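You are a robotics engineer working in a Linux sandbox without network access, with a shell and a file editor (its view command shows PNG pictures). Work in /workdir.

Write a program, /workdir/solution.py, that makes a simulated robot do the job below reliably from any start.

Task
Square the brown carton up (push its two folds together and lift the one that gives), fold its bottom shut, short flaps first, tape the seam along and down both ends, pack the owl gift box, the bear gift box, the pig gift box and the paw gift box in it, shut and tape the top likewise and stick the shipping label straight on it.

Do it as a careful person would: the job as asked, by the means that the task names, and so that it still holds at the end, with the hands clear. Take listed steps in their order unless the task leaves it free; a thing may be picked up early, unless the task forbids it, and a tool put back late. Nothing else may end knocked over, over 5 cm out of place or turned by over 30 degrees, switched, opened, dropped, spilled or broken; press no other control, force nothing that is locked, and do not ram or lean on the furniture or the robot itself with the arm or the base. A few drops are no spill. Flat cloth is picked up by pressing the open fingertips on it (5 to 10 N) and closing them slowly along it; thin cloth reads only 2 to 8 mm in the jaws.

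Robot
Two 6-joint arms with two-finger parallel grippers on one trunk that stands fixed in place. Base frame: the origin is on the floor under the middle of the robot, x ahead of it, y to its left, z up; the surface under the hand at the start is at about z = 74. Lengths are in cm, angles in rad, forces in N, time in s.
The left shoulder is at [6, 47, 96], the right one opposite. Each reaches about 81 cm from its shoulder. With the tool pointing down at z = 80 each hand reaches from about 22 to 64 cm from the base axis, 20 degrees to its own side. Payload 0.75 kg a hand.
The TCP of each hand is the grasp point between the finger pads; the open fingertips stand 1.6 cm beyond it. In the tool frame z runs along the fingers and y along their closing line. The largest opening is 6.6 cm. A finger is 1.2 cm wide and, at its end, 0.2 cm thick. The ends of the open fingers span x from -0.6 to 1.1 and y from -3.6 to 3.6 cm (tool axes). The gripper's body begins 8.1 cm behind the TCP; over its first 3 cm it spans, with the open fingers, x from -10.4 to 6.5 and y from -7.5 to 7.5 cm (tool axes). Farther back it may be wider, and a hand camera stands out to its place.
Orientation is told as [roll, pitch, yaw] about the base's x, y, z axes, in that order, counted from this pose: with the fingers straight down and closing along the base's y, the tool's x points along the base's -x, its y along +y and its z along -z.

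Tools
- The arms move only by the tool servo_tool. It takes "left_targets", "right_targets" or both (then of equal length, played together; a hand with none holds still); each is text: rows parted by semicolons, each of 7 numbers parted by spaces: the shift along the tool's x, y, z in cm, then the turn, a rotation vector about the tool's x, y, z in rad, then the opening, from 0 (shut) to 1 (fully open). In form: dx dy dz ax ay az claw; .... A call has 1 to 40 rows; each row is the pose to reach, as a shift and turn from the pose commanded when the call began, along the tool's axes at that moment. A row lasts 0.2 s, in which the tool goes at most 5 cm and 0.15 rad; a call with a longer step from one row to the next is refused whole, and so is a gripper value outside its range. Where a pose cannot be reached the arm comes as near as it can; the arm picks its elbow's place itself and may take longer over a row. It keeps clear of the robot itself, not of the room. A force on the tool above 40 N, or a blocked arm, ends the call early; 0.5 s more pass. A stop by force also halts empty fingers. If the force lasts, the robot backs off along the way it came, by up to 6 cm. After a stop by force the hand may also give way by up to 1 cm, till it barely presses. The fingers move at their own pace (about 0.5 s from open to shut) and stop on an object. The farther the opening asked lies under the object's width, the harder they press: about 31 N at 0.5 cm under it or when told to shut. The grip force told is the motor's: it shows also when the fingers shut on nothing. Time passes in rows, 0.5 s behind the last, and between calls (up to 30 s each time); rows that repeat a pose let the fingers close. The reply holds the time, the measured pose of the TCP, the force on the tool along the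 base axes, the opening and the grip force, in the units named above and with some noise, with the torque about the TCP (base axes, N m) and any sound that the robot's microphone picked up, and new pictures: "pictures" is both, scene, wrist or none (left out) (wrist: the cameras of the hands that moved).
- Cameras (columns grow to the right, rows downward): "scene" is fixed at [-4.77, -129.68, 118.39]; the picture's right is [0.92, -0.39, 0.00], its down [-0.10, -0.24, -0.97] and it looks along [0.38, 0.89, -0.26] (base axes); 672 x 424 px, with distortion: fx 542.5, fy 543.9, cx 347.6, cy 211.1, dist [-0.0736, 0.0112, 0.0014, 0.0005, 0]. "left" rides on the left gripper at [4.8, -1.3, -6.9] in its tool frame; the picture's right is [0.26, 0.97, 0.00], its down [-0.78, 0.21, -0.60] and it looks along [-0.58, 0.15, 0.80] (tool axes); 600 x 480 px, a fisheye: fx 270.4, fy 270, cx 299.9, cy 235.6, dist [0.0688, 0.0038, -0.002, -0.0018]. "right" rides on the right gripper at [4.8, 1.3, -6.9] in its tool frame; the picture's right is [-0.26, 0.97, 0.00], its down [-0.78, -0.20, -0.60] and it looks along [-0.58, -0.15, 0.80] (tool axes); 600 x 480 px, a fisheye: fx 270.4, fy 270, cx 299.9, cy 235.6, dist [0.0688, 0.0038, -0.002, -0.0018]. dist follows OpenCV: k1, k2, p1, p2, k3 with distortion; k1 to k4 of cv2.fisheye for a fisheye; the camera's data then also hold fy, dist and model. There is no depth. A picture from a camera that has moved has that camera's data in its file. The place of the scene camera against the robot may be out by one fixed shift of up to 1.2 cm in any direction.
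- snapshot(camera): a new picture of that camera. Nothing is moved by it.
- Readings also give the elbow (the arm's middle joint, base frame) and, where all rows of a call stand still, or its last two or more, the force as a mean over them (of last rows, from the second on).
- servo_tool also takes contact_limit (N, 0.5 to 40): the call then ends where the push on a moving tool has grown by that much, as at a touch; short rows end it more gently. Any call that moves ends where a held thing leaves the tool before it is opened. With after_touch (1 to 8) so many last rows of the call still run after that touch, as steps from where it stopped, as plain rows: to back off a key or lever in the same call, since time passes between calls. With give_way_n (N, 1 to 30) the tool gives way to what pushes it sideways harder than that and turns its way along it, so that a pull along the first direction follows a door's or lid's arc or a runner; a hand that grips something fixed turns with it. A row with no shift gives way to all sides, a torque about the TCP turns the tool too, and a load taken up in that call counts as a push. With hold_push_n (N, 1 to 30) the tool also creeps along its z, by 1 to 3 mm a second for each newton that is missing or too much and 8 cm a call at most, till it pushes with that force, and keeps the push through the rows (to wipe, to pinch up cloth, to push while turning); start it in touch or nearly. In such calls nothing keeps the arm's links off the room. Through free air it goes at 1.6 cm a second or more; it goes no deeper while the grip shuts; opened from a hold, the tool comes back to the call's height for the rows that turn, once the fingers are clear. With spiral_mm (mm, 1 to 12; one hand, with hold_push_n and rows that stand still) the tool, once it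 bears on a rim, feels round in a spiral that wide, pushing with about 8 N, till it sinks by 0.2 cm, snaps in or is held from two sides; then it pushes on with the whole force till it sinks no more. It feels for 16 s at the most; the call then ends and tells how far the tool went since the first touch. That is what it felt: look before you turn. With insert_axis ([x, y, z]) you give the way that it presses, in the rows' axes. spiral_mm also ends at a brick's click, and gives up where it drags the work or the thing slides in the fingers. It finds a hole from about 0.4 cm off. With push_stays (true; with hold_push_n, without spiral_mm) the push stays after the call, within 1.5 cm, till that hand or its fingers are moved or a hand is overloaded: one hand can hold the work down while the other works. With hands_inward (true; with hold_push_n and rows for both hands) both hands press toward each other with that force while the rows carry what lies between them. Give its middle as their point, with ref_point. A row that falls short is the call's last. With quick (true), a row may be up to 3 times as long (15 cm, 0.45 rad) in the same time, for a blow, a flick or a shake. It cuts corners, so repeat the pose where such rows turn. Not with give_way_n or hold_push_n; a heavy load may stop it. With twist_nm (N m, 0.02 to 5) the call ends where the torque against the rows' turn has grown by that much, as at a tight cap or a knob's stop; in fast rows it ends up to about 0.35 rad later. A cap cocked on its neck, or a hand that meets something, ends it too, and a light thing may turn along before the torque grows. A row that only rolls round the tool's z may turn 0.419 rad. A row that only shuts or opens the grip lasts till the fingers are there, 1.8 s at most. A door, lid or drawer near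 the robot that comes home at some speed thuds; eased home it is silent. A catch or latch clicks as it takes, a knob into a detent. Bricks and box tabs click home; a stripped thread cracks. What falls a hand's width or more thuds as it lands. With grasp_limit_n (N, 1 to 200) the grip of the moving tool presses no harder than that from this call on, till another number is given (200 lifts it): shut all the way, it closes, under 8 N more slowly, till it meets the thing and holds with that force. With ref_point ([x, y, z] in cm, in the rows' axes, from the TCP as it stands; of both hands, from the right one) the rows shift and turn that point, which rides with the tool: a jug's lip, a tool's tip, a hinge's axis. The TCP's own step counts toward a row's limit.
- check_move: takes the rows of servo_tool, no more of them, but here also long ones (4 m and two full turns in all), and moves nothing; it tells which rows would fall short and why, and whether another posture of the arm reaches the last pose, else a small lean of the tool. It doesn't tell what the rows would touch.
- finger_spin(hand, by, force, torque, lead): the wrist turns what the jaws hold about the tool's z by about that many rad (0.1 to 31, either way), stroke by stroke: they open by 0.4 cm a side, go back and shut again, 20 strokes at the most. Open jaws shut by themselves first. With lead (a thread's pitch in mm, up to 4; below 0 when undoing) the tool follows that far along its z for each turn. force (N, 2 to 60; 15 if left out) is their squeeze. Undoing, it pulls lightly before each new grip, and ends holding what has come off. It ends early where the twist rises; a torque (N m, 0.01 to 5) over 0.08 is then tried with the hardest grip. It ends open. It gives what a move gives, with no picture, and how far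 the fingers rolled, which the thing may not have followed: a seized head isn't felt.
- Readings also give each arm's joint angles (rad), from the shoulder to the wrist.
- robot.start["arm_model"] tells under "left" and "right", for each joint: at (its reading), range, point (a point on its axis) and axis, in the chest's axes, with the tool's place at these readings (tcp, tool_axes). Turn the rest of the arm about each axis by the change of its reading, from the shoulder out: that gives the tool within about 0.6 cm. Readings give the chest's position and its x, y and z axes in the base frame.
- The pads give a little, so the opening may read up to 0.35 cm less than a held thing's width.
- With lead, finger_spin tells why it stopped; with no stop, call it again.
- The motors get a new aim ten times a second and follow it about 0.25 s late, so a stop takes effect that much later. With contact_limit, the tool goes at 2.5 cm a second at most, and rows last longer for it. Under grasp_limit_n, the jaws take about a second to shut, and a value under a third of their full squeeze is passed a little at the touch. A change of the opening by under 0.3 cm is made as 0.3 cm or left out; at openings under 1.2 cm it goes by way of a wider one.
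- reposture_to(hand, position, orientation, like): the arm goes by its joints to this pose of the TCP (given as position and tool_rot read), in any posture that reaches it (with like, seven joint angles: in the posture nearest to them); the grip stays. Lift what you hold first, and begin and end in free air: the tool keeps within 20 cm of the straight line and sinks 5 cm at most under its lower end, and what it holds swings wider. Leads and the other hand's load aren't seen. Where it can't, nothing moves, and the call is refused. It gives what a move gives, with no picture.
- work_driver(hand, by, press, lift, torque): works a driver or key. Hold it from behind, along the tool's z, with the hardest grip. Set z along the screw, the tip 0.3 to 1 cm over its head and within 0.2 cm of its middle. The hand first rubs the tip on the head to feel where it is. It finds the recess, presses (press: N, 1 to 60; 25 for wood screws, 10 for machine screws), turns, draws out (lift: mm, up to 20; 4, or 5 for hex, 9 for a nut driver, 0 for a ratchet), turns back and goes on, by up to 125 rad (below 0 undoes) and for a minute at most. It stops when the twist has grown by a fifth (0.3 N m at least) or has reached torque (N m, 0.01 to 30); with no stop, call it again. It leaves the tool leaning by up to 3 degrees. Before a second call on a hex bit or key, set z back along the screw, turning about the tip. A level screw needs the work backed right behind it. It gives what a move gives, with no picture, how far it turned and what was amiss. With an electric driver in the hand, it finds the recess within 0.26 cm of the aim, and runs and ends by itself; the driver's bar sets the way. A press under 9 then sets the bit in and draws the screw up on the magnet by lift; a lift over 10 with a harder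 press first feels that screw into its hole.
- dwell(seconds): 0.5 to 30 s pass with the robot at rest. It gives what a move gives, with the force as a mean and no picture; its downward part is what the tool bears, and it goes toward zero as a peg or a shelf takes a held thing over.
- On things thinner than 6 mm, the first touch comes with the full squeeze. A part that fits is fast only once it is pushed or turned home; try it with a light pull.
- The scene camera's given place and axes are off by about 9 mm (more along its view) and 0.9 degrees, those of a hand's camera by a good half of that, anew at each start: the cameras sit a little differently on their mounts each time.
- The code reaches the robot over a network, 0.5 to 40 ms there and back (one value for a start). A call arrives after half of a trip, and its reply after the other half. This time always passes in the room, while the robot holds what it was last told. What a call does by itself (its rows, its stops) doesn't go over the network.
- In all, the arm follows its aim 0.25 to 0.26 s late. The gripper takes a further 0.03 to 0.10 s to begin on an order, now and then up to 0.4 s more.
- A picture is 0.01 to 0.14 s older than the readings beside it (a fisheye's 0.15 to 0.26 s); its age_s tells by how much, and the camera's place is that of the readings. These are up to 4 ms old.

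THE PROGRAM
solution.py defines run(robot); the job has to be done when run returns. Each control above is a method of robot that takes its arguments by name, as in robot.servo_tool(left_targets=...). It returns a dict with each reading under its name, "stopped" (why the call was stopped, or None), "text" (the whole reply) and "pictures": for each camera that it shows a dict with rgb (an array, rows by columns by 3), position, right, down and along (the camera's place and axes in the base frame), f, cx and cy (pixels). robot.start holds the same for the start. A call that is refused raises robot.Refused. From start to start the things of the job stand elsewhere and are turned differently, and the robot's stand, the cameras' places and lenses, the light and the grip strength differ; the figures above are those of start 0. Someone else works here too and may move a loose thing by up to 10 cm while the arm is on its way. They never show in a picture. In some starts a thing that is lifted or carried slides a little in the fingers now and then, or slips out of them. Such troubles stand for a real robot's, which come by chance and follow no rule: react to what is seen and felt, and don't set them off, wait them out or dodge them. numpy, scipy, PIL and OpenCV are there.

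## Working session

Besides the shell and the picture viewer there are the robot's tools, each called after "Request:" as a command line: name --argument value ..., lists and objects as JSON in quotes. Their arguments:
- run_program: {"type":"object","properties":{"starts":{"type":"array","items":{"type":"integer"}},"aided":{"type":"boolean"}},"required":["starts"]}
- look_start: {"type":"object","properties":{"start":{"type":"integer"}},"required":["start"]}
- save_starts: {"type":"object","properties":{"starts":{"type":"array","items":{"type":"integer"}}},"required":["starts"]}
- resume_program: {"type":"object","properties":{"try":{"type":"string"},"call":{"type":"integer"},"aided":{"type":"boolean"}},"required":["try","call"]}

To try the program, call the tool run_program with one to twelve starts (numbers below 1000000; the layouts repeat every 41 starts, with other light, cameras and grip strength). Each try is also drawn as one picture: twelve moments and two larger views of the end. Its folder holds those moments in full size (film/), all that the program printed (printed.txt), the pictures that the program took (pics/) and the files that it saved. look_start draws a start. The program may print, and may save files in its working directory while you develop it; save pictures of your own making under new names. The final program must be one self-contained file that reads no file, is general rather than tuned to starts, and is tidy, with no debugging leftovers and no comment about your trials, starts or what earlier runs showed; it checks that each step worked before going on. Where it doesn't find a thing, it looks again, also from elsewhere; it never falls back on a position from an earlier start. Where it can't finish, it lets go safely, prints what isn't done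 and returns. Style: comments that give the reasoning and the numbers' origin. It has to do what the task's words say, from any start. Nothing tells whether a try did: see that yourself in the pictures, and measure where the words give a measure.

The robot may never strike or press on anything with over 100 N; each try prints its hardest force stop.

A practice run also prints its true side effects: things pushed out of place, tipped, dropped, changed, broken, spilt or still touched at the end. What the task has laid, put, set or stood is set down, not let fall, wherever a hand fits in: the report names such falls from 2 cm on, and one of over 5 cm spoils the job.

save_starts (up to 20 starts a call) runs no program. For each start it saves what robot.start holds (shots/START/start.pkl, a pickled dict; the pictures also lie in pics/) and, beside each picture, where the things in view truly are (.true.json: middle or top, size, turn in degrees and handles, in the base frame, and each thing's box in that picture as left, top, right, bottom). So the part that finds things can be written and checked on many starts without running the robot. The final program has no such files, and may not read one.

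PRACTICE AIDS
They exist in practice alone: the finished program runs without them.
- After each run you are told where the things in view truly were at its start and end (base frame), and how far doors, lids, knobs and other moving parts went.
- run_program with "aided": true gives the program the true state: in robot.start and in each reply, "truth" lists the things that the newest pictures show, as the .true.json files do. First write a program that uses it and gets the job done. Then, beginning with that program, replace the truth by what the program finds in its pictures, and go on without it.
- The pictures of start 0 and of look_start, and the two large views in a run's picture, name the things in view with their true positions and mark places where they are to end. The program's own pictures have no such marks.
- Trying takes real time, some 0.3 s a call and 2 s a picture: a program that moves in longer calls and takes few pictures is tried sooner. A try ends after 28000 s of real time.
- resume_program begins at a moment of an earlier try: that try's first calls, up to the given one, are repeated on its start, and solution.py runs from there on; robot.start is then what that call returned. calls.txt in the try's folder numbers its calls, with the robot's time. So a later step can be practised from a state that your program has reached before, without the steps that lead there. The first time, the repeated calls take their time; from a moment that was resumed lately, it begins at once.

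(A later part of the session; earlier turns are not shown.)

View /workdir/tmp/a.png

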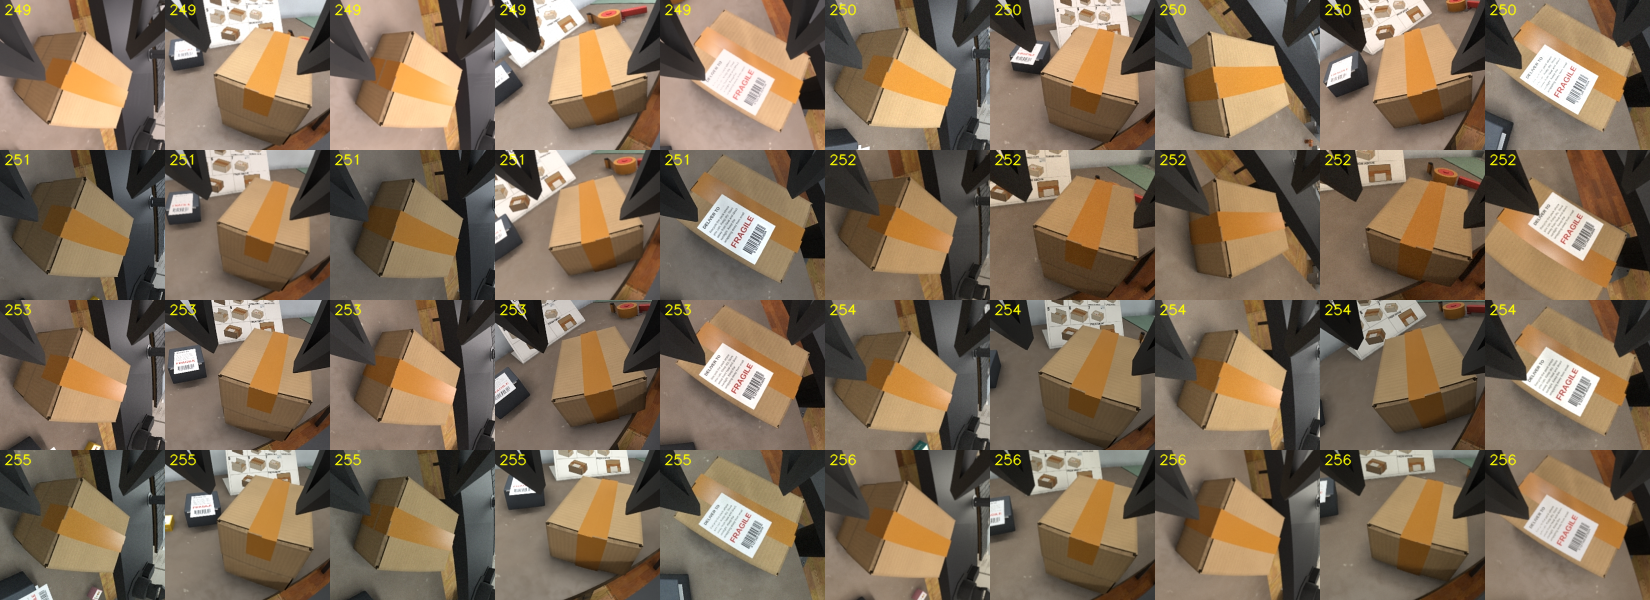

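View /workdir/runs/163_start256/film.png

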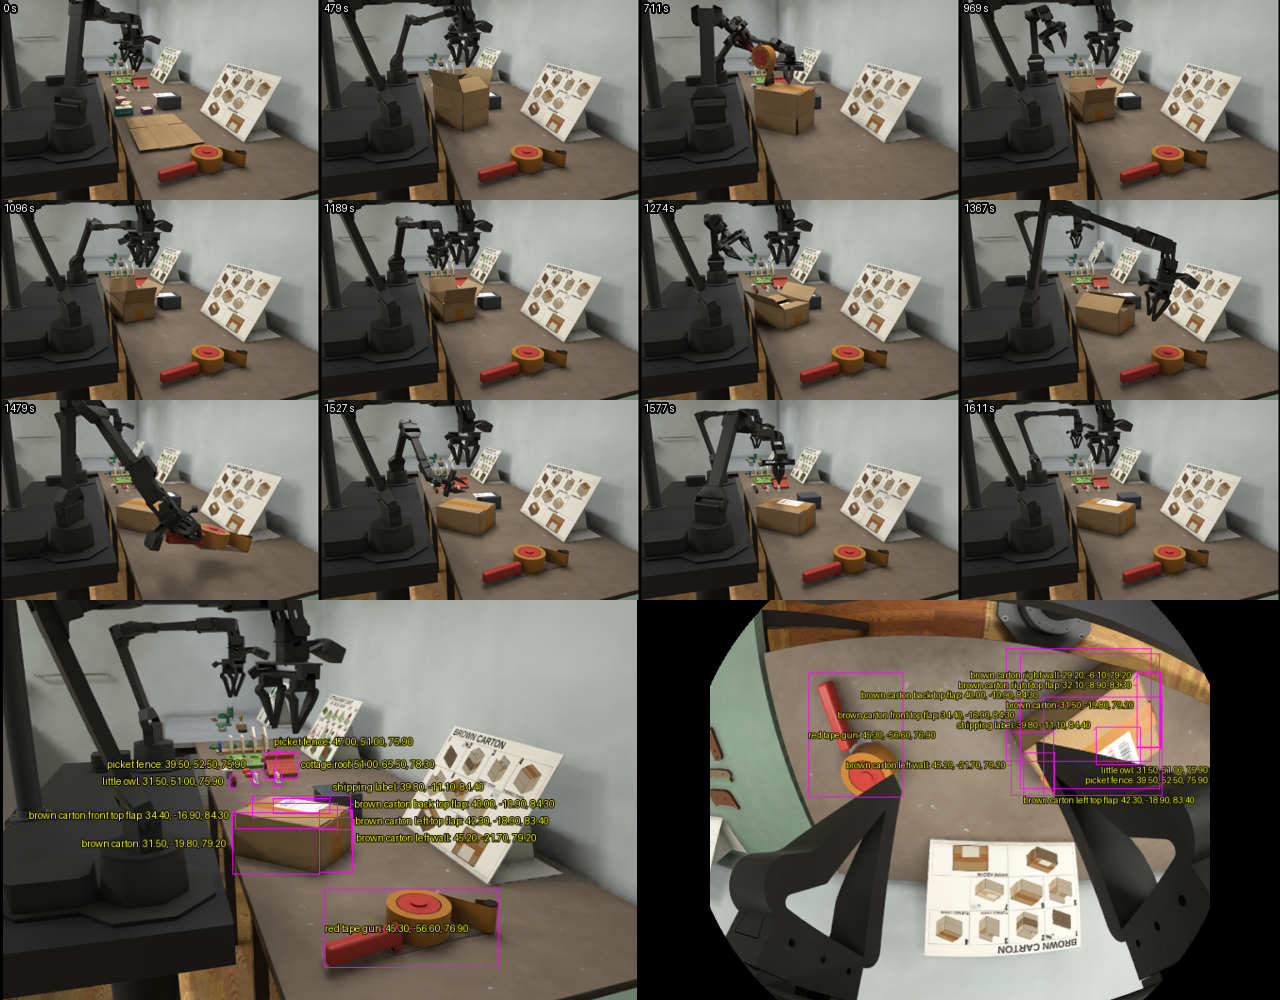

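Request:
run_program --starts '[257,258,259,260,261,262,263,264]'

```text
start 257: the program ran to its end; ended at 546 s after 245 calls; force stops 0; side effects: none; picture: runs/164_start257/film.png
truly, at the start (base frame, cm): brown carton middle [38.7, -21.7, 74.2], turned -66.0 degrees; owl gift box middle [39.7, 21.0, 76.1], turned -83.0 degrees; brown carton inside top [34.7, -23.5, 82.3], turned -66.0 degrees; bear gift box middle [30.7, 11.9, 75.6], turned -129.0 degrees; pig gift box middle [34.7, 31.2, 75.7], turned -66.0 degrees; paw gift box middle [34.1, 1.0, 75.4], turned -74.0 degrees; shipping label middle [43.2, 4.0, 81.5], turned -84.0 degrees; brown carton left wall middle [37.5, -18.9, 74.8], turned to 2.0 degrees (shut 90.0, open 0.0); brown carton left bottom flap middle [29.5, -22.5, 74.8], turned to 0.0 degrees (shut 90.0, open 0.0); brown carton left top flap middle [45.5, -15.3, 74.8], turned to 0.0 degrees (shut 90.0, open 0.0); brown carton front bottom flap middle [30.4, -25.4, 74.2], turned to 0.0 degrees (shut 90.0, open 0.0); brown carton front top flap middle [47.1, -17.9, 74.2], turned to 0.0 degrees (shut 90.0, open 0.0); label feeder middle [45.7, 4.3, 77.7], turned -84.0 degrees; brown carton back wall middle [45.3, -36.3, 75.1], turned to 178.0 degrees (shut 90.0, open 0.0); brown carton back bottom flap middle [36.9, -40.0, 75.1], turned to 0.0 degrees (shut 90.0, open 0.0); brown carton back top flap middle [53.6, -32.5, 75.1], turned to 0.0 degrees (shut 90.0, open 0.0)
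truly, at the end (base frame, cm): brown carton middle [32.0, -34.2, 74.2], turned -86.0 degrees; owl gift box middle [55.8, -12.5, 76.1], turned -140.0 degrees; brown carton inside top [27.5, -34.5, 82.3], turned -86.0 degrees; bear gift box middle [30.7, 11.9, 75.6], turned -129.0 degrees; pig gift box middle [57.8, -20.4, 75.7], turned 80.0 degrees; paw gift box middle [61.6, -47.8, 75.4], turned -160.0 degrees; shipping label middle [43.2, 4.0, 81.5], turned -84.0 degrees; brown carton back wall middle [31.9, -33.4, 90.5], turned to 87.0 degrees (shut 90.0, open 0.0); brown carton back bottom flap middle [22.8, -34.1, 90.5], turned to 0.1 degrees (shut 90.0, open 0.0); brown carton back top flap middle [41.0, -32.7, 90.5], turned to 0.0 degrees (shut 90.0, open 0.0); brown carton right wall middle [32.8, -44.9, 82.4], turned to 93.0 degrees (shut 90.0, open 0.0); brown carton right bottom flap middle [24.1, -45.6, 82.3], turned to 0.1 degrees (shut 90.0, open 0.0); brown carton right top flap middle [41.5, -44.3, 82.3], turned to 0.0 degrees (shut 90.0, open 0.0); brown carton left wall middle [31.1, -22.6, 82.3], turned to 93.0 degrees (shut 90.0, open 0.0); brown carton left bottom flap middle [22.4, -23.3, 82.3], turned to -0.0 degrees (shut 90.0, open 0.0); brown carton left top flap middle [39.8, -22.0, 82.3], turned to 0.0 degrees (shut 90.0, open 0.0)
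truly, parts that move: brown carton left wall turns from 90 (shut) to 0 (open) degrees: 2 at the start, 2 to 135 on the way, 93 at the end; brown carton left bottom flap turns from 90 (shut) to 0 (open) degrees: 0 at the start, 0 to 0 on the way, -0 at the end; brown carton left top flap turns from 90 (shut) to 0 (open) degrees: 0 at the start, 0 to 0 on the way, 0 at the end; brown carton front bottom flap turns from 90 (shut) to 0 (open) degrees: 0 at the start, 0 to 1.2 on the way, 1.2 at the end; brown carton front top flap turns from 90 (shut) to 0 (open) degrees: 0 at the start, 0 to 3.3 on the way, 3 at the end; brown carton back wall turns from 90 (shut) to 0 (open) degrees: 178 at the start, 45 to 178 on the way, 87 at the end; brown carton back bottom flap turns from 90 (shut) to 0 (open) degrees: 0 at the start, 0 to 0.1 on the way, 0.1 at the end; brown carton back top flap turns from 90 (shut) to 0 (open) degrees: 0 at the start, 0 to 0 on the way, 0 at the end
Could not make room: the owl box is not under the hand
Could not stand it up: right hand out of reach, approached as far as the arm can
Could not stand it up: right hand out of reach, approached as far as the arm can
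Could not stand it up: right hand out of reach, approached as far as the arm can
Could not stand it up: right hand out of reach, approached as far as the arm can
Could not stand it up: right hand out of reach, approached as far as the arm can
Could not stand it up: right hand out of reach, approached as far as the arm can
Could not stand it up: right hand out of reach, approached as far as the arm can
Could not stand it up: right hand out of reach, approached as far as the arm can
Not done: stand it up; fold the short bottom flaps; fold the long bottom flaps; tape the bottom; turn it over; open its top; pack the owl gift box; pack the pig gift box; pack the paw gift box; pack the bear gift box; fold the short top flaps; fold the long top flaps; tape the top; take the label; lay the label on; press the label down; put the gun back

start 258: the program ran to its end; ended at 1685 s after 762 calls; force stops 0; side effects: none; picture: runs/164_start258/film.png
truly, at the start (base frame, cm): brown carton middle [46.0, -26.6, 74.2], turned -87.0 degrees; owl gift box middle [38.2, 13.8, 76.1], turned -116.0 degrees; brown carton inside top [41.6, -26.9, 82.3], turned -87.0 degrees; bear gift box middle [27.1, 4.7, 75.6], turned 105.0 degrees; pig gift box middle [44.4, -7.4, 75.7], turned 113.0 degrees; paw gift box middle [27.5, -18.2, 75.4], turned 1.0 degrees; shipping label middle [53.9, -4.3, 81.5], turned -91.0 degrees; brown carton back bottom flap middle [37.8, -43.1, 75.1], turned to 0.0 degrees (shut 90.0, open 0.0); brown carton back wall middle [46.9, -42.6, 75.1], turned to 178.0 degrees (shut 90.0, open 0.0); brown carton right bottom flap middle [38.3, -46.1, 74.5], turned to -0.0 degrees (shut 90.0, open 0.0); brown carton left bottom flap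 middle [37.1, -24.1, 74.8], turned to 0.0 degrees (shut 90.0, open 0.0); label feeder middle [56.5, -4.3, 77.7], turned -91.0 degrees; brown carton right wall middle [47.1, -45.6, 74.5], turned to 2.0 degrees (shut 90.0, open 0.0); brown carton front bottom flap middle [36.9, -27.1, 74.2], turned to 0.0 degrees (shut 90.0, open 0.0); brown carton back top flap middle [56.0, -42.1, 75.1], turned to 0.0 degrees (shut 90.0, open 0.0); brown carton left wall middle [45.9, -23.6, 74.8], turned to 2.0 degrees (shut 90.0, open 0.0)
truly, at the end (base frame, cm): brown carton middle [31.0, -19.8, 79.2], turned 134.0 degrees; brown carton inside top [36.9, -14.2, 74.8], turned 134.0 degrees; shipping label middle [39.4, -11.3, 84.5], turned -136.0 degrees; brown carton front top flap middle [33.9, -17.0, 84.3], turned to 90.3 degrees (shut 90.0, open 0.0); little owl middle [26.5, 36.0, 75.9], turned -90.0 degrees; picket fence middle [34.5, 37.5, 75.9], turned -90.0 degrees; brown carton left top flap middle [41.5, -19.2, 83.5], turned to 95.7 degrees (shut 90.0, open 0.0); picket fence middle [42.0, 36.0, 75.9], turned -90.0 degrees; brown carton left wall middle [44.4, -22.0, 79.2], turned to 87.6 degrees (shut 90.0, open 0.0); cottage roof middle [46.0, 50.5, 78.3], turned -90.0 degrees; brown carton back top flap middle [39.4, -10.9, 84.3], turned to 90.4 degrees (shut 90.0, open 0.0); brown carton right top flap middle [31.8, -8.7, 83.4], turned to 97.0 degrees (shut 90.0, open 0.0); brown carton right wall middle [28.9, -5.9, 79.2], turned to 87.6 degrees (shut 90.0, open 0.0); brown carton back wall middle [42.3, -8.0, 79.2], turned to 92.4 degrees (shut 90.0, open 0.0); red tape gun middle [47.5, -64.2, 76.9], turned 32.0 degrees
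truly, parts that move: brown carton back bottom flap turns from 90 (shut) to 0 (open) degrees: 0 at the start, -34.6 to 90.4 on the way, 90.1 at the end; brown carton back wall turns from 90 (shut) to 0 (open) degrees: 178 at the start, 45 to 178 on the way, 92.4 at the end; brown carton right bottom flap turns from 90 (shut) to 0 (open) degrees: -0 at the start, -0 to 152.6 on the way, 89.8 at the end; brown carton left bottom flap turns from 90 (shut) to 0 (open) degrees: 0 at the start, 0 to 151.9 on the way, 89.7 at the end; brown carton right wall turns from 90 (shut) to 0 (open) degrees: 2 at the start, 2 to 135 on the way, 87.6 at the end; brown carton front bottom flap turns from 90 (shut) to 0 (open) degrees: 0 at the start, -44.8 to 90.4 on the way, 90 at the end; brown carton back top flap turns from 90 (shut) to 0 (open) degrees: 0 at the start, -79 to 90.5 on the way, 90.4 at the end; brown carton left wall turns from 90 (shut) to 0 (open) degrees: 2 at the start, 2 to 135 on the way, 87.6 at the end
Done.

start 259: the program ran to its end; ended at 1260 s after 531 calls; force stops 0; side effects: none; picture: runs/164_start259/film.png
truly, at the start (base frame, cm): brown carton middle [36.3, -23.8, 74.2], turned -82.0 degrees; owl gift box middle [43.2, 9.7, 76.1], turned 14.0 degrees; brown carton inside top [31.9, -24.4, 82.3], turned -82.0 degrees; bear gift box middle [42.0, 22.0, 75.6], turned 56.0 degrees; pig gift box middle [45.0, -3.2, 75.7], turned -63.0 degrees; paw gift box middle [32.4, 5.5, 75.4], turned -32.0 degrees; shipping label middle [56.0, 1.1, 81.5], turned -83.0 degrees; brown carton left wall middle [35.9, -20.8, 74.8], turned to 2.0 degrees (shut 90.0, open 0.0); brown carton left bottom flap middle [27.2, -22.0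, 74.8], turned to 0.0 degrees (shut 90.0, open 0.0); brown carton front bottom flap middle [27.3, -25.1, 74.2], turned to 0.0 degrees (shut 90.0, open 0.0); brown carton left top flap middle [44.6, -19.6, 74.8], turned to 0.0 degrees (shut 90.0, open 0.0); brown carton front top flap middle [45.4, -22.5, 74.2], turned to 0.0 degrees (shut 90.0, open 0.0); brown carton back wall middle [38.6, -39.6, 75.1], turned to 178.0 degrees (shut 90.0, open 0.0); brown carton back bottom flap middle [29.5, -40.9, 75.1], turned to 0.0 degrees (shut 90.0, open 0.0); brown carton back top flap middle [47.6, -38.4, 75.1], turned to 0.0 degrees (shut 90.0, open 0.0); brown carton right wall middle [39.0, -42.6, 74.5], turned to 2.0 degrees (shut 90.0, open 0.0)
truly, at the end (base frame, cm): brown carton middle [48.0, -2.0, 87.1], turned 137.0 degrees; owl gift box middle [56.3, 25.5, 76.1], turned 20.0 degrees; brown carton inside top [42.4, -8.0, 91.6], turned 137.0 degrees; bear gift box middle [42.3, 31.9, 75.6], turned 40.0 degrees; pig gift box middle [32.6, 26.1, 75.7], turned -130.0 degrees; paw gift box middle [58.5, 39.5, 75.4], turned -30.0 degrees; shipping label middle [56.0, 1.1, 81.5], turned -83.0 degrees; brown carton back bottom flap middle [36.6, -13.5, 96.3], turned to 2.3 degrees (shut 90.0, open 0.0); brown carton back wall middle [36.5, -13.6, 87.1], turned to 91.9 degrees (shut 90.0, open 0.0); brown carton left bottom flap middle [47.5, -12.6, 91.7], turned to 91.9 degrees (shut 90.0, open 0.0); brown carton left wall middle [50.4, -15.4, 87.1], turned to 88.1 degrees (shut 90.0, open 0.0); brown carton back top flap middle [36.5, -13.6, 78.0], turned to -0.1 degrees (shut 90.0, open 0.0); brown carton right bottom flap middle [36.9, -3.0, 91.7], turned to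 91.0 degrees (shut 90.0, open 0.0); brown carton front bottom flap middle [45.8, -4.4, 94.6], turned to 53.1 degrees (shut 90.0, open 0.0); brown carton left top flap middle [50.3, -15.4, 78.4], turned to 1.4 degrees (shut 90.0, open 0.0); cottage roof middle [51.0, 60.5, 78.3], turned -90.0 degrees
truly, parts that move: brown carton left wall turns from 90 (shut) to 0 (open) degrees: 2 at the start, 2 to 135 on the way, 88.1 at the end; brown carton left bottom flap turns from 90 (shut) to 0 (open) degrees: 0 at the start, 0 to 152.2 on the way, 91.9 at the end; brown carton front bottom flap turns from 90 (shut) to 0 (open) degrees: 0 at the start, -47.6 to 87.2 on the way, 53.1 at the end; brown carton left top flap turns from 90 (shut) to 0 (open) degrees: 0 at the start, 0 to 1.5 on the way, 1.4 at the end; brown carton front top flap turns from 90 (shut) to 0 (open) degrees: 0 at the start, -1.2 to 9.6 on the way, 6 at the end; brown carton back wall turns from 90 (shut) to 0 (open) degrees: 178 at the start, 45 to 178 on the way, 91.9 at the end; brown carton back bottom flap turns from 90 (shut) to 0 (open) degrees: 0 at the start, -33.2 to 2.7 on the way, 2.3 at the end; brown carton back top flap turns from 90 (shut) to 0 (open) degrees: 0 at the start, -3.9 to 5.1 on the way, -0.1 at the end
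Could not make room: the pig box is not under the hand
Could not fold the long bottom flaps: a flap is jammed
Could not fold the long bottom flaps: the long flaps spring open
Could not fold the long bottom flaps: the long flaps spring open
Could not fold the long bottom flaps: the long flaps spring open
Could not fold the long bottom flaps: the long flaps spring open
Could not fold the long bottom flaps: the long flaps spring open
Could not fold the long bottom flaps: the long flaps spring open
Could not fold the long bottom flaps: the long flaps spring open
Not done: fold the long bottom flaps; tape the bottom; turn it over; open its top; pack the owl gift box; pack the pig gift box; pack the paw gift box; pack the bear gift box; fold the short top flaps; fold the long top flaps; tape the top; take the label; lay the label on; press the label down; put the gun back

start 260: the program ran to its end; ended at 1652 s after 751 calls; force stops 0; side effects: none; picture: runs/164_start260/film.png
truly, at the start (base frame, cm): brown carton middle [41.5, -18.0, 74.2], turned -90.0 degrees; owl gift box middle [42.4, 16.2, 76.1], turned -176.0 degrees; brown carton inside top [37.0, -18.0, 82.3], turned -90.0 degrees; bear gift box middle [30.8, -2.0, 75.6], turned -24.0 degrees; pig gift box middle [40.9, 6.4, 75.7], turned 92.0 degrees; paw gift box middle [45.2, -1.5, 75.4], turned 167.0 degrees; shipping label middle [53.5, 6.5, 81.5], turned -90.0 degrees; brown carton back wall middle [41.5, -34.0, 75.1], turned to 178.0 degrees (shut 90.0, open 0.0); brown carton back bottom flap middle [32.4, -34.0, 75.1], turned to 0.0 degrees (shut 90.0, open 0.0); label feeder middle [56.1, 6.5, 77.7], turned -90.0 degrees; brown carton left wall middle [41.5,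 -15.0, 74.8], turned to 2.0 degrees (shut 90.0, open 0.0); brown carton back top flap middle [50.6, -34.0, 75.1], turned to 0.0 degrees (shut 90.0, open 0.0); brown carton front bottom flap middle [32.4, -18.0, 74.2], turned to 0.0 degrees (shut 90.0, open 0.0); brown carton right bottom flap middle [32.7, -37.0, 74.5], turned to -0.0 degrees (shut 90.0, open 0.0); brown carton left bottom flap middle [32.8, -15.0, 74.8], turned to 0.0 degrees (shut 90.0, open 0.0); brown carton front top flap middle [50.6, -18.0, 74.2], turned to 0.0 degrees (shut 90.0, open 0.0)
truly, at the end (base frame, cm): brown carton middle [31.0, -20.5, 79.2], turned 137.0 degrees; shipping label middle [38.7, -11.4, 84.5], turned -132.0 degrees; brown carton front top flap middle [33.8, -17.5, 84.3], turned to 90.4 degrees (shut 90.0, open 0.0); little owl middle [31.5, 46.0, 75.9], turned -90.0 degrees; brown carton left top flap middle [41.6, -19.3, 83.6], turned to 94.3 degrees (shut 90.0, open 0.0); brown carton left wall middle [44.6, -22.0, 79.2], turned to 88.2 degrees (shut 90.0, open 0.0); brown carton back top flap middle [39.1, -11.2, 84.3], turned to 90.5 degrees (shut 90.0, open 0.0); brown carton right top flap middle [31.3, -9.4, 83.4], turned to 97.5 degrees (shut 90.0, open 0.0); cottage roof middle [51.0, 60.5, 78.3], turned -90.0 degrees; red tape gun middle [45.5, -61.0, 76.9], turned 9.0 degrees; brown carton right wall middle [28.3, -6.7, 79.2], turned to 88.2 degrees (shut 90.0, open 0.0); brown carton back wall middle [41.9, -8.2, 79.2], turned to 91.8 degrees (shut 90.0, open 0.0); brown carton back bottom flap middle [39.1, -11.2, 74.2], turned to 90.0 degrees (shut 90.0, open 0.0)
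truly, parts that move: brown carton back wall turns from 90 (shut) to 0 (open) degrees: 178 at the start, 45 to 178 on the way, 91.8 at the end; brown carton back bottom flap turns from 90 (shut) to 0 (open) degrees: 0 at the start, -33.4 to 90.4 on the way, 90 at the end; brown carton left wall turns from 90 (shut) to 0 (open) degrees: 2 at the start, 2 to 135 on the way, 88.2 at the end; brown carton back top flap turns from 90 (shut) to 0 (open) degrees: 0 at the start, -79.2 to 90.6 on the way, 90.5 at the end; brown carton front bottom flap turns from 90 (shut) to 0 (open) degrees: 0 at the start, -43.5 to 90.5 on the way, 90 at the end; brown carton right bottom flap turns from 90 (shut) to 0 (open) degrees: -0 at the start, -0 to 152.3 on the way, 89.8 at the end; brown carton left bottom flap turns from 90 (shut) to 0 (open) degrees: 0 at the start, 0 to 151.9 on the way, 89.8 at the end; brown carton front top flap turns from 90 (shut) to 0 (open) degrees: 0 at the start, -75.6 to 90.5 on the way, 90.4 at the end
Could not square the carton up: the fingertips slipped over the fold
Done.

start 261: the program ran to its end; ended at 1281 s after 367 calls; force stops 2, the hardest at 49 N; side effects: pk carton front bottom is still touched; picture: runs/164_start261/film.png
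truly, at the start (base frame, cm): brown carton middle [46.5, -13.0, 74.2], turned -90.0 degrees; owl gift box middle [47.3, 23.8, 76.1], turned 1.0 degrees; brown carton inside top [42.0, -13.0, 82.3], turned -90.0 degrees; bear gift box middle [35.6, 27.5, 75.6], turned -23.0 degrees; pig gift box middle [50.2, 6.4, 75.7], turned -76.0 degrees; paw gift box middle [35.2, 7.8, 75.4], turned 81.0 degrees; shipping label middle [58.5, 11.5, 81.5], turned -90.0 degrees; brown carton left bottom flap middle [37.8, -10.0, 74.8], turned to 0.0 degrees (shut 90.0, open 0.0); brown carton front bottom flap middle [37.4, -13.0, 74.2], turned to 0.0 degrees (shut 90.0, open 0.0); label feeder middle [61.1, 11.5, 77.7], turned -90.0 degrees; brown carton back bottom flap middle [37.4, -29.0, 75.1], turned to 0.0 degrees (shut 90.0, open 0.0); brown carton left wall middle [46.5, -10.0, 74.8], turned to 2.0 degrees (shut 90.0, open 0.0); brown carton right bottom flap middle [37.7, -32.0, 74.5], turned to -0.0 degrees (shut 90.0, open 0.0); brown carton back wall middle [46.5, -29.0, 75.1], turned to 178.0 degrees (shut 90.0, open 0.0); little owl middle [36.5, 51.0, 75.9], turned -90.0 degrees; brown carton right wall middle [46.5, -32.0, 74.5], turned to 2.0 degrees (shut 90.0, open 0.0)
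truly, at the end (base frame, cm): brown carton middle [25.9, -20.5, 78.1], turned 11.0 degrees; owl gift box middle [56.1, 34.0, 76.1], turned 0.0 degrees; bear gift box middle [34.5, 32.0, 75.6], turned -60.0 degrees; pig gift box middle [42.1, 38.2, 75.7], turned -59.0 degrees; paw gift box middle [62.0, 41.7, 75.4], turned 10.0 degrees; shipping label middle [58.1, 11.7, 81.5], turned -94.0 degrees; brown carton front top flap middle [27.7, -29.4, 77.8], turned to -1.0 degrees (shut 90.0, open 0.0); brown carton right top flap middle [46.0, -25.3, 79.9], turned to 0.1 degrees (shut 90.0, open 0.0); little owl middle [36.5, 51.0, 75.9], turned -90.0 degrees; brown carton left top flap middle [25.0, -29.5, 74.6], turned to 1.2 degrees (shut 90.0, open 0.0); brown carton back top flap middle [43.4, -26.1, 76.7], turned to 0.9 degrees (shut 90.0, open 0.0); brown carton right wall middle [44.2, -16.7, 80.3], turned to 15.5 degrees (shut 90.0, open 0.0); picket fence middle [44.5, 52.5, 75.9], turned -90.0 degrees; brown carton back wall middle [41.6, -17.1, 77.1], turned to 164.5 degrees (shut 90.0, open 0.0); brown carton front bottom flap middle [24.0, -11.6, 78.4], turned to 1.9 degrees (shut 90.0, open 0.0); picket fence middle [52.0, 51.0, 75.9], turned -90.0 degrees
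truly, parts that move: brown carton left bottom flap turns from 90 (shut) to 0 (open) degrees: 0 at the start, -1.2 to 1 on the way, -1.1 at the end; brown carton front bottom flap turns from 90 (shut) to 0 (open) degrees: 0 at the start, 0 to 2.2 on the way, 1.9 at the end; brown carton back bottom flap turns from 90 (shut) to 0 (open) degrees: 0 at the start, -8.3 to 0 on the way, -8.1 at the end; brown carton left wall turns from 90 (shut) to 0 (open) degrees: 2 at the start, 2 to 135 on the way, 15.1 at the end; brown carton right bottom flap turns from 90 (shut) to 0 (open) degrees: -0 at the start, -0.1 to 9.1 on the way, 8.9 at the end; brown carton back wall turns from 90 (shut) to 0 (open) degrees: 178 at the start, 45 to 178 on the way, 164.5 at the end; brown carton right wall turns from 90 (shut) to 0 (open) degrees: 2 at the start, 2 to 135 on the way, 15.5 at the end; brown carton right top flap turns from 90 (shut) to 0 (open) degrees: -0 at the start, -0.1 to 0.1 on the way, 0.1 at the end
Could not square the carton up: stopped in row 12 (left hand): the force on the tool passed its limit at 40 N (the readings are from after the stop); the commanded pose is now the measured one
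Could not square the carton up: the carton is not found
Could not square the carton up: the carton is not found
Could not square the carton up: stopped in row 2 (right hand): the force on the tool passed its limit at 49 N (the readings are from after the stop); the commanded pose is now the measured one
Could not square the carton up: the carton is not found
Could not square the carton up: the carton is not found
Could not square the carton up: the carton is not found
Could not square the carton up: the carton is not found
Not done: square the carton up; stand it up; fold the short bottom flaps; fold the long bottom flaps; tape the bottom; turn it over; open its top; pack the owl gift box; pack the pig gift box; pack the paw gift box; pack the bear gift box; fold the short top flaps; fold the long top flaps; tape the top; take the label; lay the label on; press the label down; put the gun back

start 262: the program ran to its end; ended at 1485 s after 683 calls; force stops 0; side effects: none; picture: runs/164_start262/film.png
truly, at the start (base frame, cm): brown carton middle [40.6, -7.4, 74.2], turned -103.0 degrees; owl gift box middle [35.8, 28.1, 76.1], turned -113.0 degrees; brown carton inside top [36.3, -6.4, 82.3], turned -103.0 degrees; bear gift box middle [26.8, 28.5, 75.6], turned -78.0 degrees; pig gift box middle [41.0, 12.7, 75.7], turned -110.0 degrees; paw gift box middle [31.7, 13.2, 75.4], turned -90.0 degrees; shipping label middle [48.9, 24.8, 81.5], turned -59.0 degrees; brown carton left bottom flap middle [32.8, -2.5, 74.8], turned to 0.0 degrees (shut 90.0, open 0.0); brown carton front bottom flap middle [31.7, -5.4, 74.2], turned to 0.0 degrees (shut 90.0, open 0.0); brown carton left wall middle [41.3, -4.5, 74.8], turned to 2.0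 degrees (shut 90.0, open 0.0); brown carton back bottom flap middle [28.1, -20.9, 75.1], turned to 0.0 degrees (shut 90.0, open 0.0); brown carton back wall middle [37.0, -23.0, 75.1], turned to 178.0 degrees (shut 90.0, open 0.0); brown carton right bottom flap middle [27.8, -23.9, 74.5], turned to -0.0 degrees (shut 90.0, open 0.0); brown carton left top flap middle [49.8, -6.5, 74.8], turned to 0.0 degrees (shut 90.0, open 0.0); brown carton front top flap middle [49.5, -9.5, 74.2], turned to 0.0 degrees (shut 90.0, open 0.0); brown carton right wall middle [36.3, -26.0, 74.5], turned to 2.0 degrees (shut 90.0, open 0.0)
truly, at the end (base frame, cm): brown carton middle [31.3, -19.7, 79.2], turned 136.0 degrees; shipping label middle [39.0, -11.1, 84.5], turned -133.0 degrees; brown carton front top flap middle [34.1, -16.8, 84.3], turned to 90.6 degrees (shut 90.0, open 0.0); brown carton left top flap middle [42.0, -18.8, 83.5], turned to 95.7 degrees (shut 90.0, open 0.0); brown carton left wall middle [45.0, -21.6, 79.2], turned to 89.4 degrees (shut 90.0, open 0.0); brown carton back top flap middle [39.7, -10.8, 84.3], turned to 90.7 degrees (shut 90.0, open 0.0); brown carton right top flap middle [31.8, -8.8, 83.4], turned to 98.0 degrees (shut 90.0, open 0.0); label feeder middle [51.1, 26.2, 77.7], turned -59.0 degrees; little owl middle [31.5, 61.0, 75.9], turned -90.0 degrees; red tape gun middle [52.0, -44.5, 76.9], turned 13.0 degrees; picket fence middle [39.5, 62.5, 75.9], turned -90.0 degrees; picket fence middle [47.0, 61.0, 75.9], turned -90.0 degrees; brown carton right wall middle [28.9, -6.0, 79.2], turned to 89.4 degrees (shut 90.0, open 0.0)
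truly, parts that move: brown carton left bottom flap turns from 90 (shut) to 0 (open) degrees: 0 at the start, 0 to 152.2 on the way, 89.8 at the end; brown carton front bottom flap turns from 90 (shut) to 0 (open) degrees: 0 at the start, -41 to 90.6 on the way, 90.1 at the end; brown carton left wall turns from 90 (shut) to 0 (open) degrees: 2 at the start, 2 to 135 on the way, 89.4 at the end; brown carton back bottom flap turns from 90 (shut) to 0 (open) degrees: 0 at the start, -35.6 to 90.5 on the way, 90.2 at the end; brown carton back wall turns from 90 (shut) to 0 (open) degrees: 178 at the start, 45 to 178 on the way, 90.6 at the end; brown carton right bottom flap turns from 90 (shut) to 0 (open) degrees: -0 at the start, -0 to 152.7 on the way, 89.8 at the end; brown carton left top flap turns from 90 (shut) to 0 (open) degrees: 0 at the start, -46 to 149.2 on the way, 95.7 at the end; brown carton front top flap turns from 90 (shut) to 0 (open) degrees: 0 at the start, -79.4 to 90.7 on the way, 90.6 at the end
Done.

start 263: the program ran to its end; ended at 1804 s after 816 calls; force stops 0; side effects: none; picture: runs/164_start263/film.png
truly, at the start (base frame, cm): owl gift box middle [34.2, 18.6, 76.1], turned -57.0 degrees; brown carton inside top [47.2, -17.2, 82.3], turned -130.0 degrees; bear gift box middle [38.6, 2.4, 75.6], turned 79.0 degrees; pig gift box middle [28.9, -9.7, 75.7], turned -159.0 degrees; paw gift box middle [28.8, -1.4, 75.4], turned -179.0 degrees; shipping label middle [48.6, 7.0, 81.5], turned -109.0 degrees; brown carton back bottom flap middle [33.4, -26.4, 75.1], turned to 0.0 degrees (shut 90.0, open 0.0); brown carton right bottom flap middle [31.7, -29.0, 74.5], turned to -0.0 degrees (shut 90.0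, open 0.0); brown carton back wall middle [40.4, -32.3, 75.1], turned to 178.0 degrees (shut 90.0, open 0.0); brown carton front bottom flap middle [43.7, -14.2, 74.2], turned to 0.0 degrees (shut 90.0, open 0.0); brown carton left bottom flap middle [45.9, -12.2, 74.8], turned to 0.0 degrees (shut 90.0, open 0.0); brown carton right wall middle [38.4, -34.6, 74.5], turned to 2.0 degrees (shut 90.0, open 0.0); brown carton left wall middle [52.6, -17.8, 74.8], turned to 2.0 degrees (shut 90.0, open 0.0); brown carton back top flap middle [47.4, -38.2, 75.1], turned to 0.0 degrees (shut 90.0, open 0.0); brown carton right top flap middle [45.1, -40.3, 74.5], turned to -0.0 degrees (shut 90.0, open 0.0); brown carton front top flap middle [57.6, -26.0, 74.2], turned to 0.0 degrees (shut 90.0, open 0.0)
truly, at the end (base frame, cm): brown carton middle [29.5, -18.9, 79.2], turned 135.0 degrees; shipping label middle [37.8, -10.5, 84.5], turned -135.0 degrees; brown carton front top flap middle [32.4, -16.1, 84.3], turned to 90.5 degrees (shut 90.0, open 0.0); brown carton left top flap middle [40.2, -18.1, 83.4], turned to 96.8 degrees (shut 90.0, open 0.0); little owl middle [31.5, 51.0, 75.9], turned -90.0 degrees; brown carton left wall middle [43.1, -20.9, 79.2], turned to 88.6 degrees (shut 90.0, open 0.0); picket fence middle [39.5, 52.5, 75.9], turned -90.0 degrees; brown carton back top flap middle [38.0, -10.0, 84.3], turned to 90.7 degrees (shut 90.0, open 0.0); picket fence middle [47.0, 51.0, 75.9], turned -90.0 degrees; brown carton right top flap middle [30.1, -7.9, 83.2], turned to 99.5 degrees (shut 90.0, open 0.0); red tape gun middle [46.7, -59.2, 76.9], turned 18.0 degrees; brown carton back wall middle [40.8, -7.1, 79.2], turned to 91.4 degrees (shut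 90.0, open 0.0); brown carton right wall middle [27.3, -5.1, 79.2], turned to 88.6 degrees (shut 90.0, open 0.0); cottage roof middle [51.0, 65.5, 78.3], turned -90.0 degrees
truly, parts that move: brown carton back bottom flap turns from 90 (shut) to 0 (open) degrees: 0 at the start, -30.8 to 90.4 on the way, 90.1 at the end; brown carton right bottom flap turns from 90 (shut) to 0 (open) degrees: -0 at the start, -0 to 152.6 on the way, 89.8 at the end; brown carton back wall turns from 90 (shut) to 0 (open) degrees: 178 at the start, 45 to 178 on the way, 91.4 at the end; brown carton front bottom flap turns from 90 (shut) to 0 (open) degrees: 0 at the start, -42.7 to 90.5 on the way, 90 at the end; brown carton left bottom flap turns from 90 (shut) to 0 (open) degrees: 0 at the start, 0 to 151.3 on the way, 89.8 at the end; brown carton right wall turns from 90 (shut) to 0 (open) degrees: 2 at the start, 2 to 135 on the way, 88.6 at the end; brown carton left wall turns from 90 (shut) to 0 (open) degrees: 2 at the start, 2 to 135 on the way, 88.6 at the end; brown carton back top flap turns from 90 (shut) to 0 (open) degrees: 0 at the start, -74.9 to 90.7 on the way, 90.7 at the end
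Could not square the carton up: the fingertips slipped over the fold
Done.

start 264: the program ran to its end; ended at 1660 s after 774 calls; force stops 0; side effects: none; picture: runs/164_start264/film.png
truly, at the start (base frame, cm): brown carton middle [46.5, -13.0, 74.2], turned -90.0 degrees; owl gift box middle [49.5, 10.6, 76.1], turned 104.0 degrees; brown carton inside top [42.0, -13.0, 82.3], turned -90.0 degrees; bear gift box middle [48.0, 21.0, 75.6], turned -149.0 degrees; pig gift box middle [36.9, 7.4, 75.7], turned -16.0 degrees; paw gift box middle [38.5, 27.8, 75.4], turned -40.0 degrees; shipping label middle [58.5, 11.5, 81.5], turned -90.0 degrees; brown carton left bottom flap middle [37.8, -10.0, 74.8], turned to 0.0 degrees (shut 90.0, open 0.0); brown carton front bottom flap middle [37.4, -13.0, 74.2], turned to 0.0 degrees (shut 90.0, open 0.0); brown carton back bottom flap middle [37.4, -29.0, 75.1], turned to 0.0 degrees (shut 90.0, open 0.0); brown carton left wall middle [46.5, -10.0, 74.8], turned to 2.0 degrees (shut 90.0, open 0.0); brown carton back wall middle [46.5, -29.0, 75.1], turned to 178.0 degrees (shut 90.0, open 0.0); brown carton left top flap middle [55.2, -10.0, 74.8], turned to 0.0 degrees (shut 90.0, open 0.0); brown carton front top flap middle [55.6, -13.0, 74.2], turned to 0.0 degrees (shut 90.0, open 0.0); brown carton back top flap middle [55.6, -29.0, 75.1], turned to 0.0 degrees (shut 90.0, open 0.0); label feeder middle [61.1, 11.5, 77.7], turned -90.0 degrees
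truly, at the end (base frame, cm): brown carton middle [32.8, -19.3, 79.2], turned 134.0 degrees; shipping label middle [41.1, -10.7, 84.5], turned -135.0 degrees; brown carton front top flap middle [35.7, -16.5, 84.3], turned to 90.4 degrees (shut 90.0, open 0.0); brown carton left top flap middle [43.4, -18.6, 83.6], turned to 94.5 degrees (shut 90.0, open 0.0); little owl middle [36.5, 51.0, 75.9], turned -90.0 degrees; brown carton left wall middle [46.3, -21.4, 79.2], turned to 88.3 degrees (shut 90.0, open 0.0); brown carton back top flap middle [41.3, -10.4, 84.3], turned to 90.6 degrees (shut 90.0, open 0.0); brown carton right top flap middle [33.5, -8.3, 83.3], turned to 98.1 degrees (shut 90.0, open 0.0); red tape gun middle [50.9, -56.4, 76.9], turned 14.0 degrees; brown carton right wall middle [30.6, -5.5, 79.2], turned to 88.3 degrees (shut 90.0, open 0.0); brown carton back wall middle [44.2, -7.6, 79.2], turned to 91.7 degrees (shut 90.0, open 0.0)
truly, parts that move: brown carton left bottom flap turns from 90 (shut) to 0 (open) degrees: 0 at the start, 0 to 151.6 on the way, 89.7 at the end; brown carton front bottom flap turns from 90 (shut) to 0 (open) degrees: 0 at the start, -47.9 to 90.5 on the way, 90.1 at the end; brown carton back bottom flap turns from 90 (shut) to 0 (open) degrees: 0 at the start, -33 to 90.4 on the way, 90.1 at the end; brown carton left wall turns from 90 (shut) to 0 (open) degrees: 2 at the start, 2 to 135 on the way, 88.3 at the end; brown carton back wall turns from 90 (shut) to 0 (open) degrees: 178 at the start, 45 to 178 on the way, 91.7 at the end; brown carton left top flap turns from 90 (shut) to 0 (open) degrees: 0 at the start, -41.6 to 155.6 on the way, 94.5 at the end; brown carton front top flap turns from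 90 (shut) to 0 (open) degrees: 0 at the start, -70.5 to 90.5 on the way, 90.4 at the end; brown carton back top flap turns from 90 (shut) to 0 (open) degrees: 0 at the start, -79.4 to 90.6 on the way, 90.6 at the end
Could not square the carton up: the fingertips slipped over the fold
Could not fold the long top flaps: a flap is jammed
Done.
```

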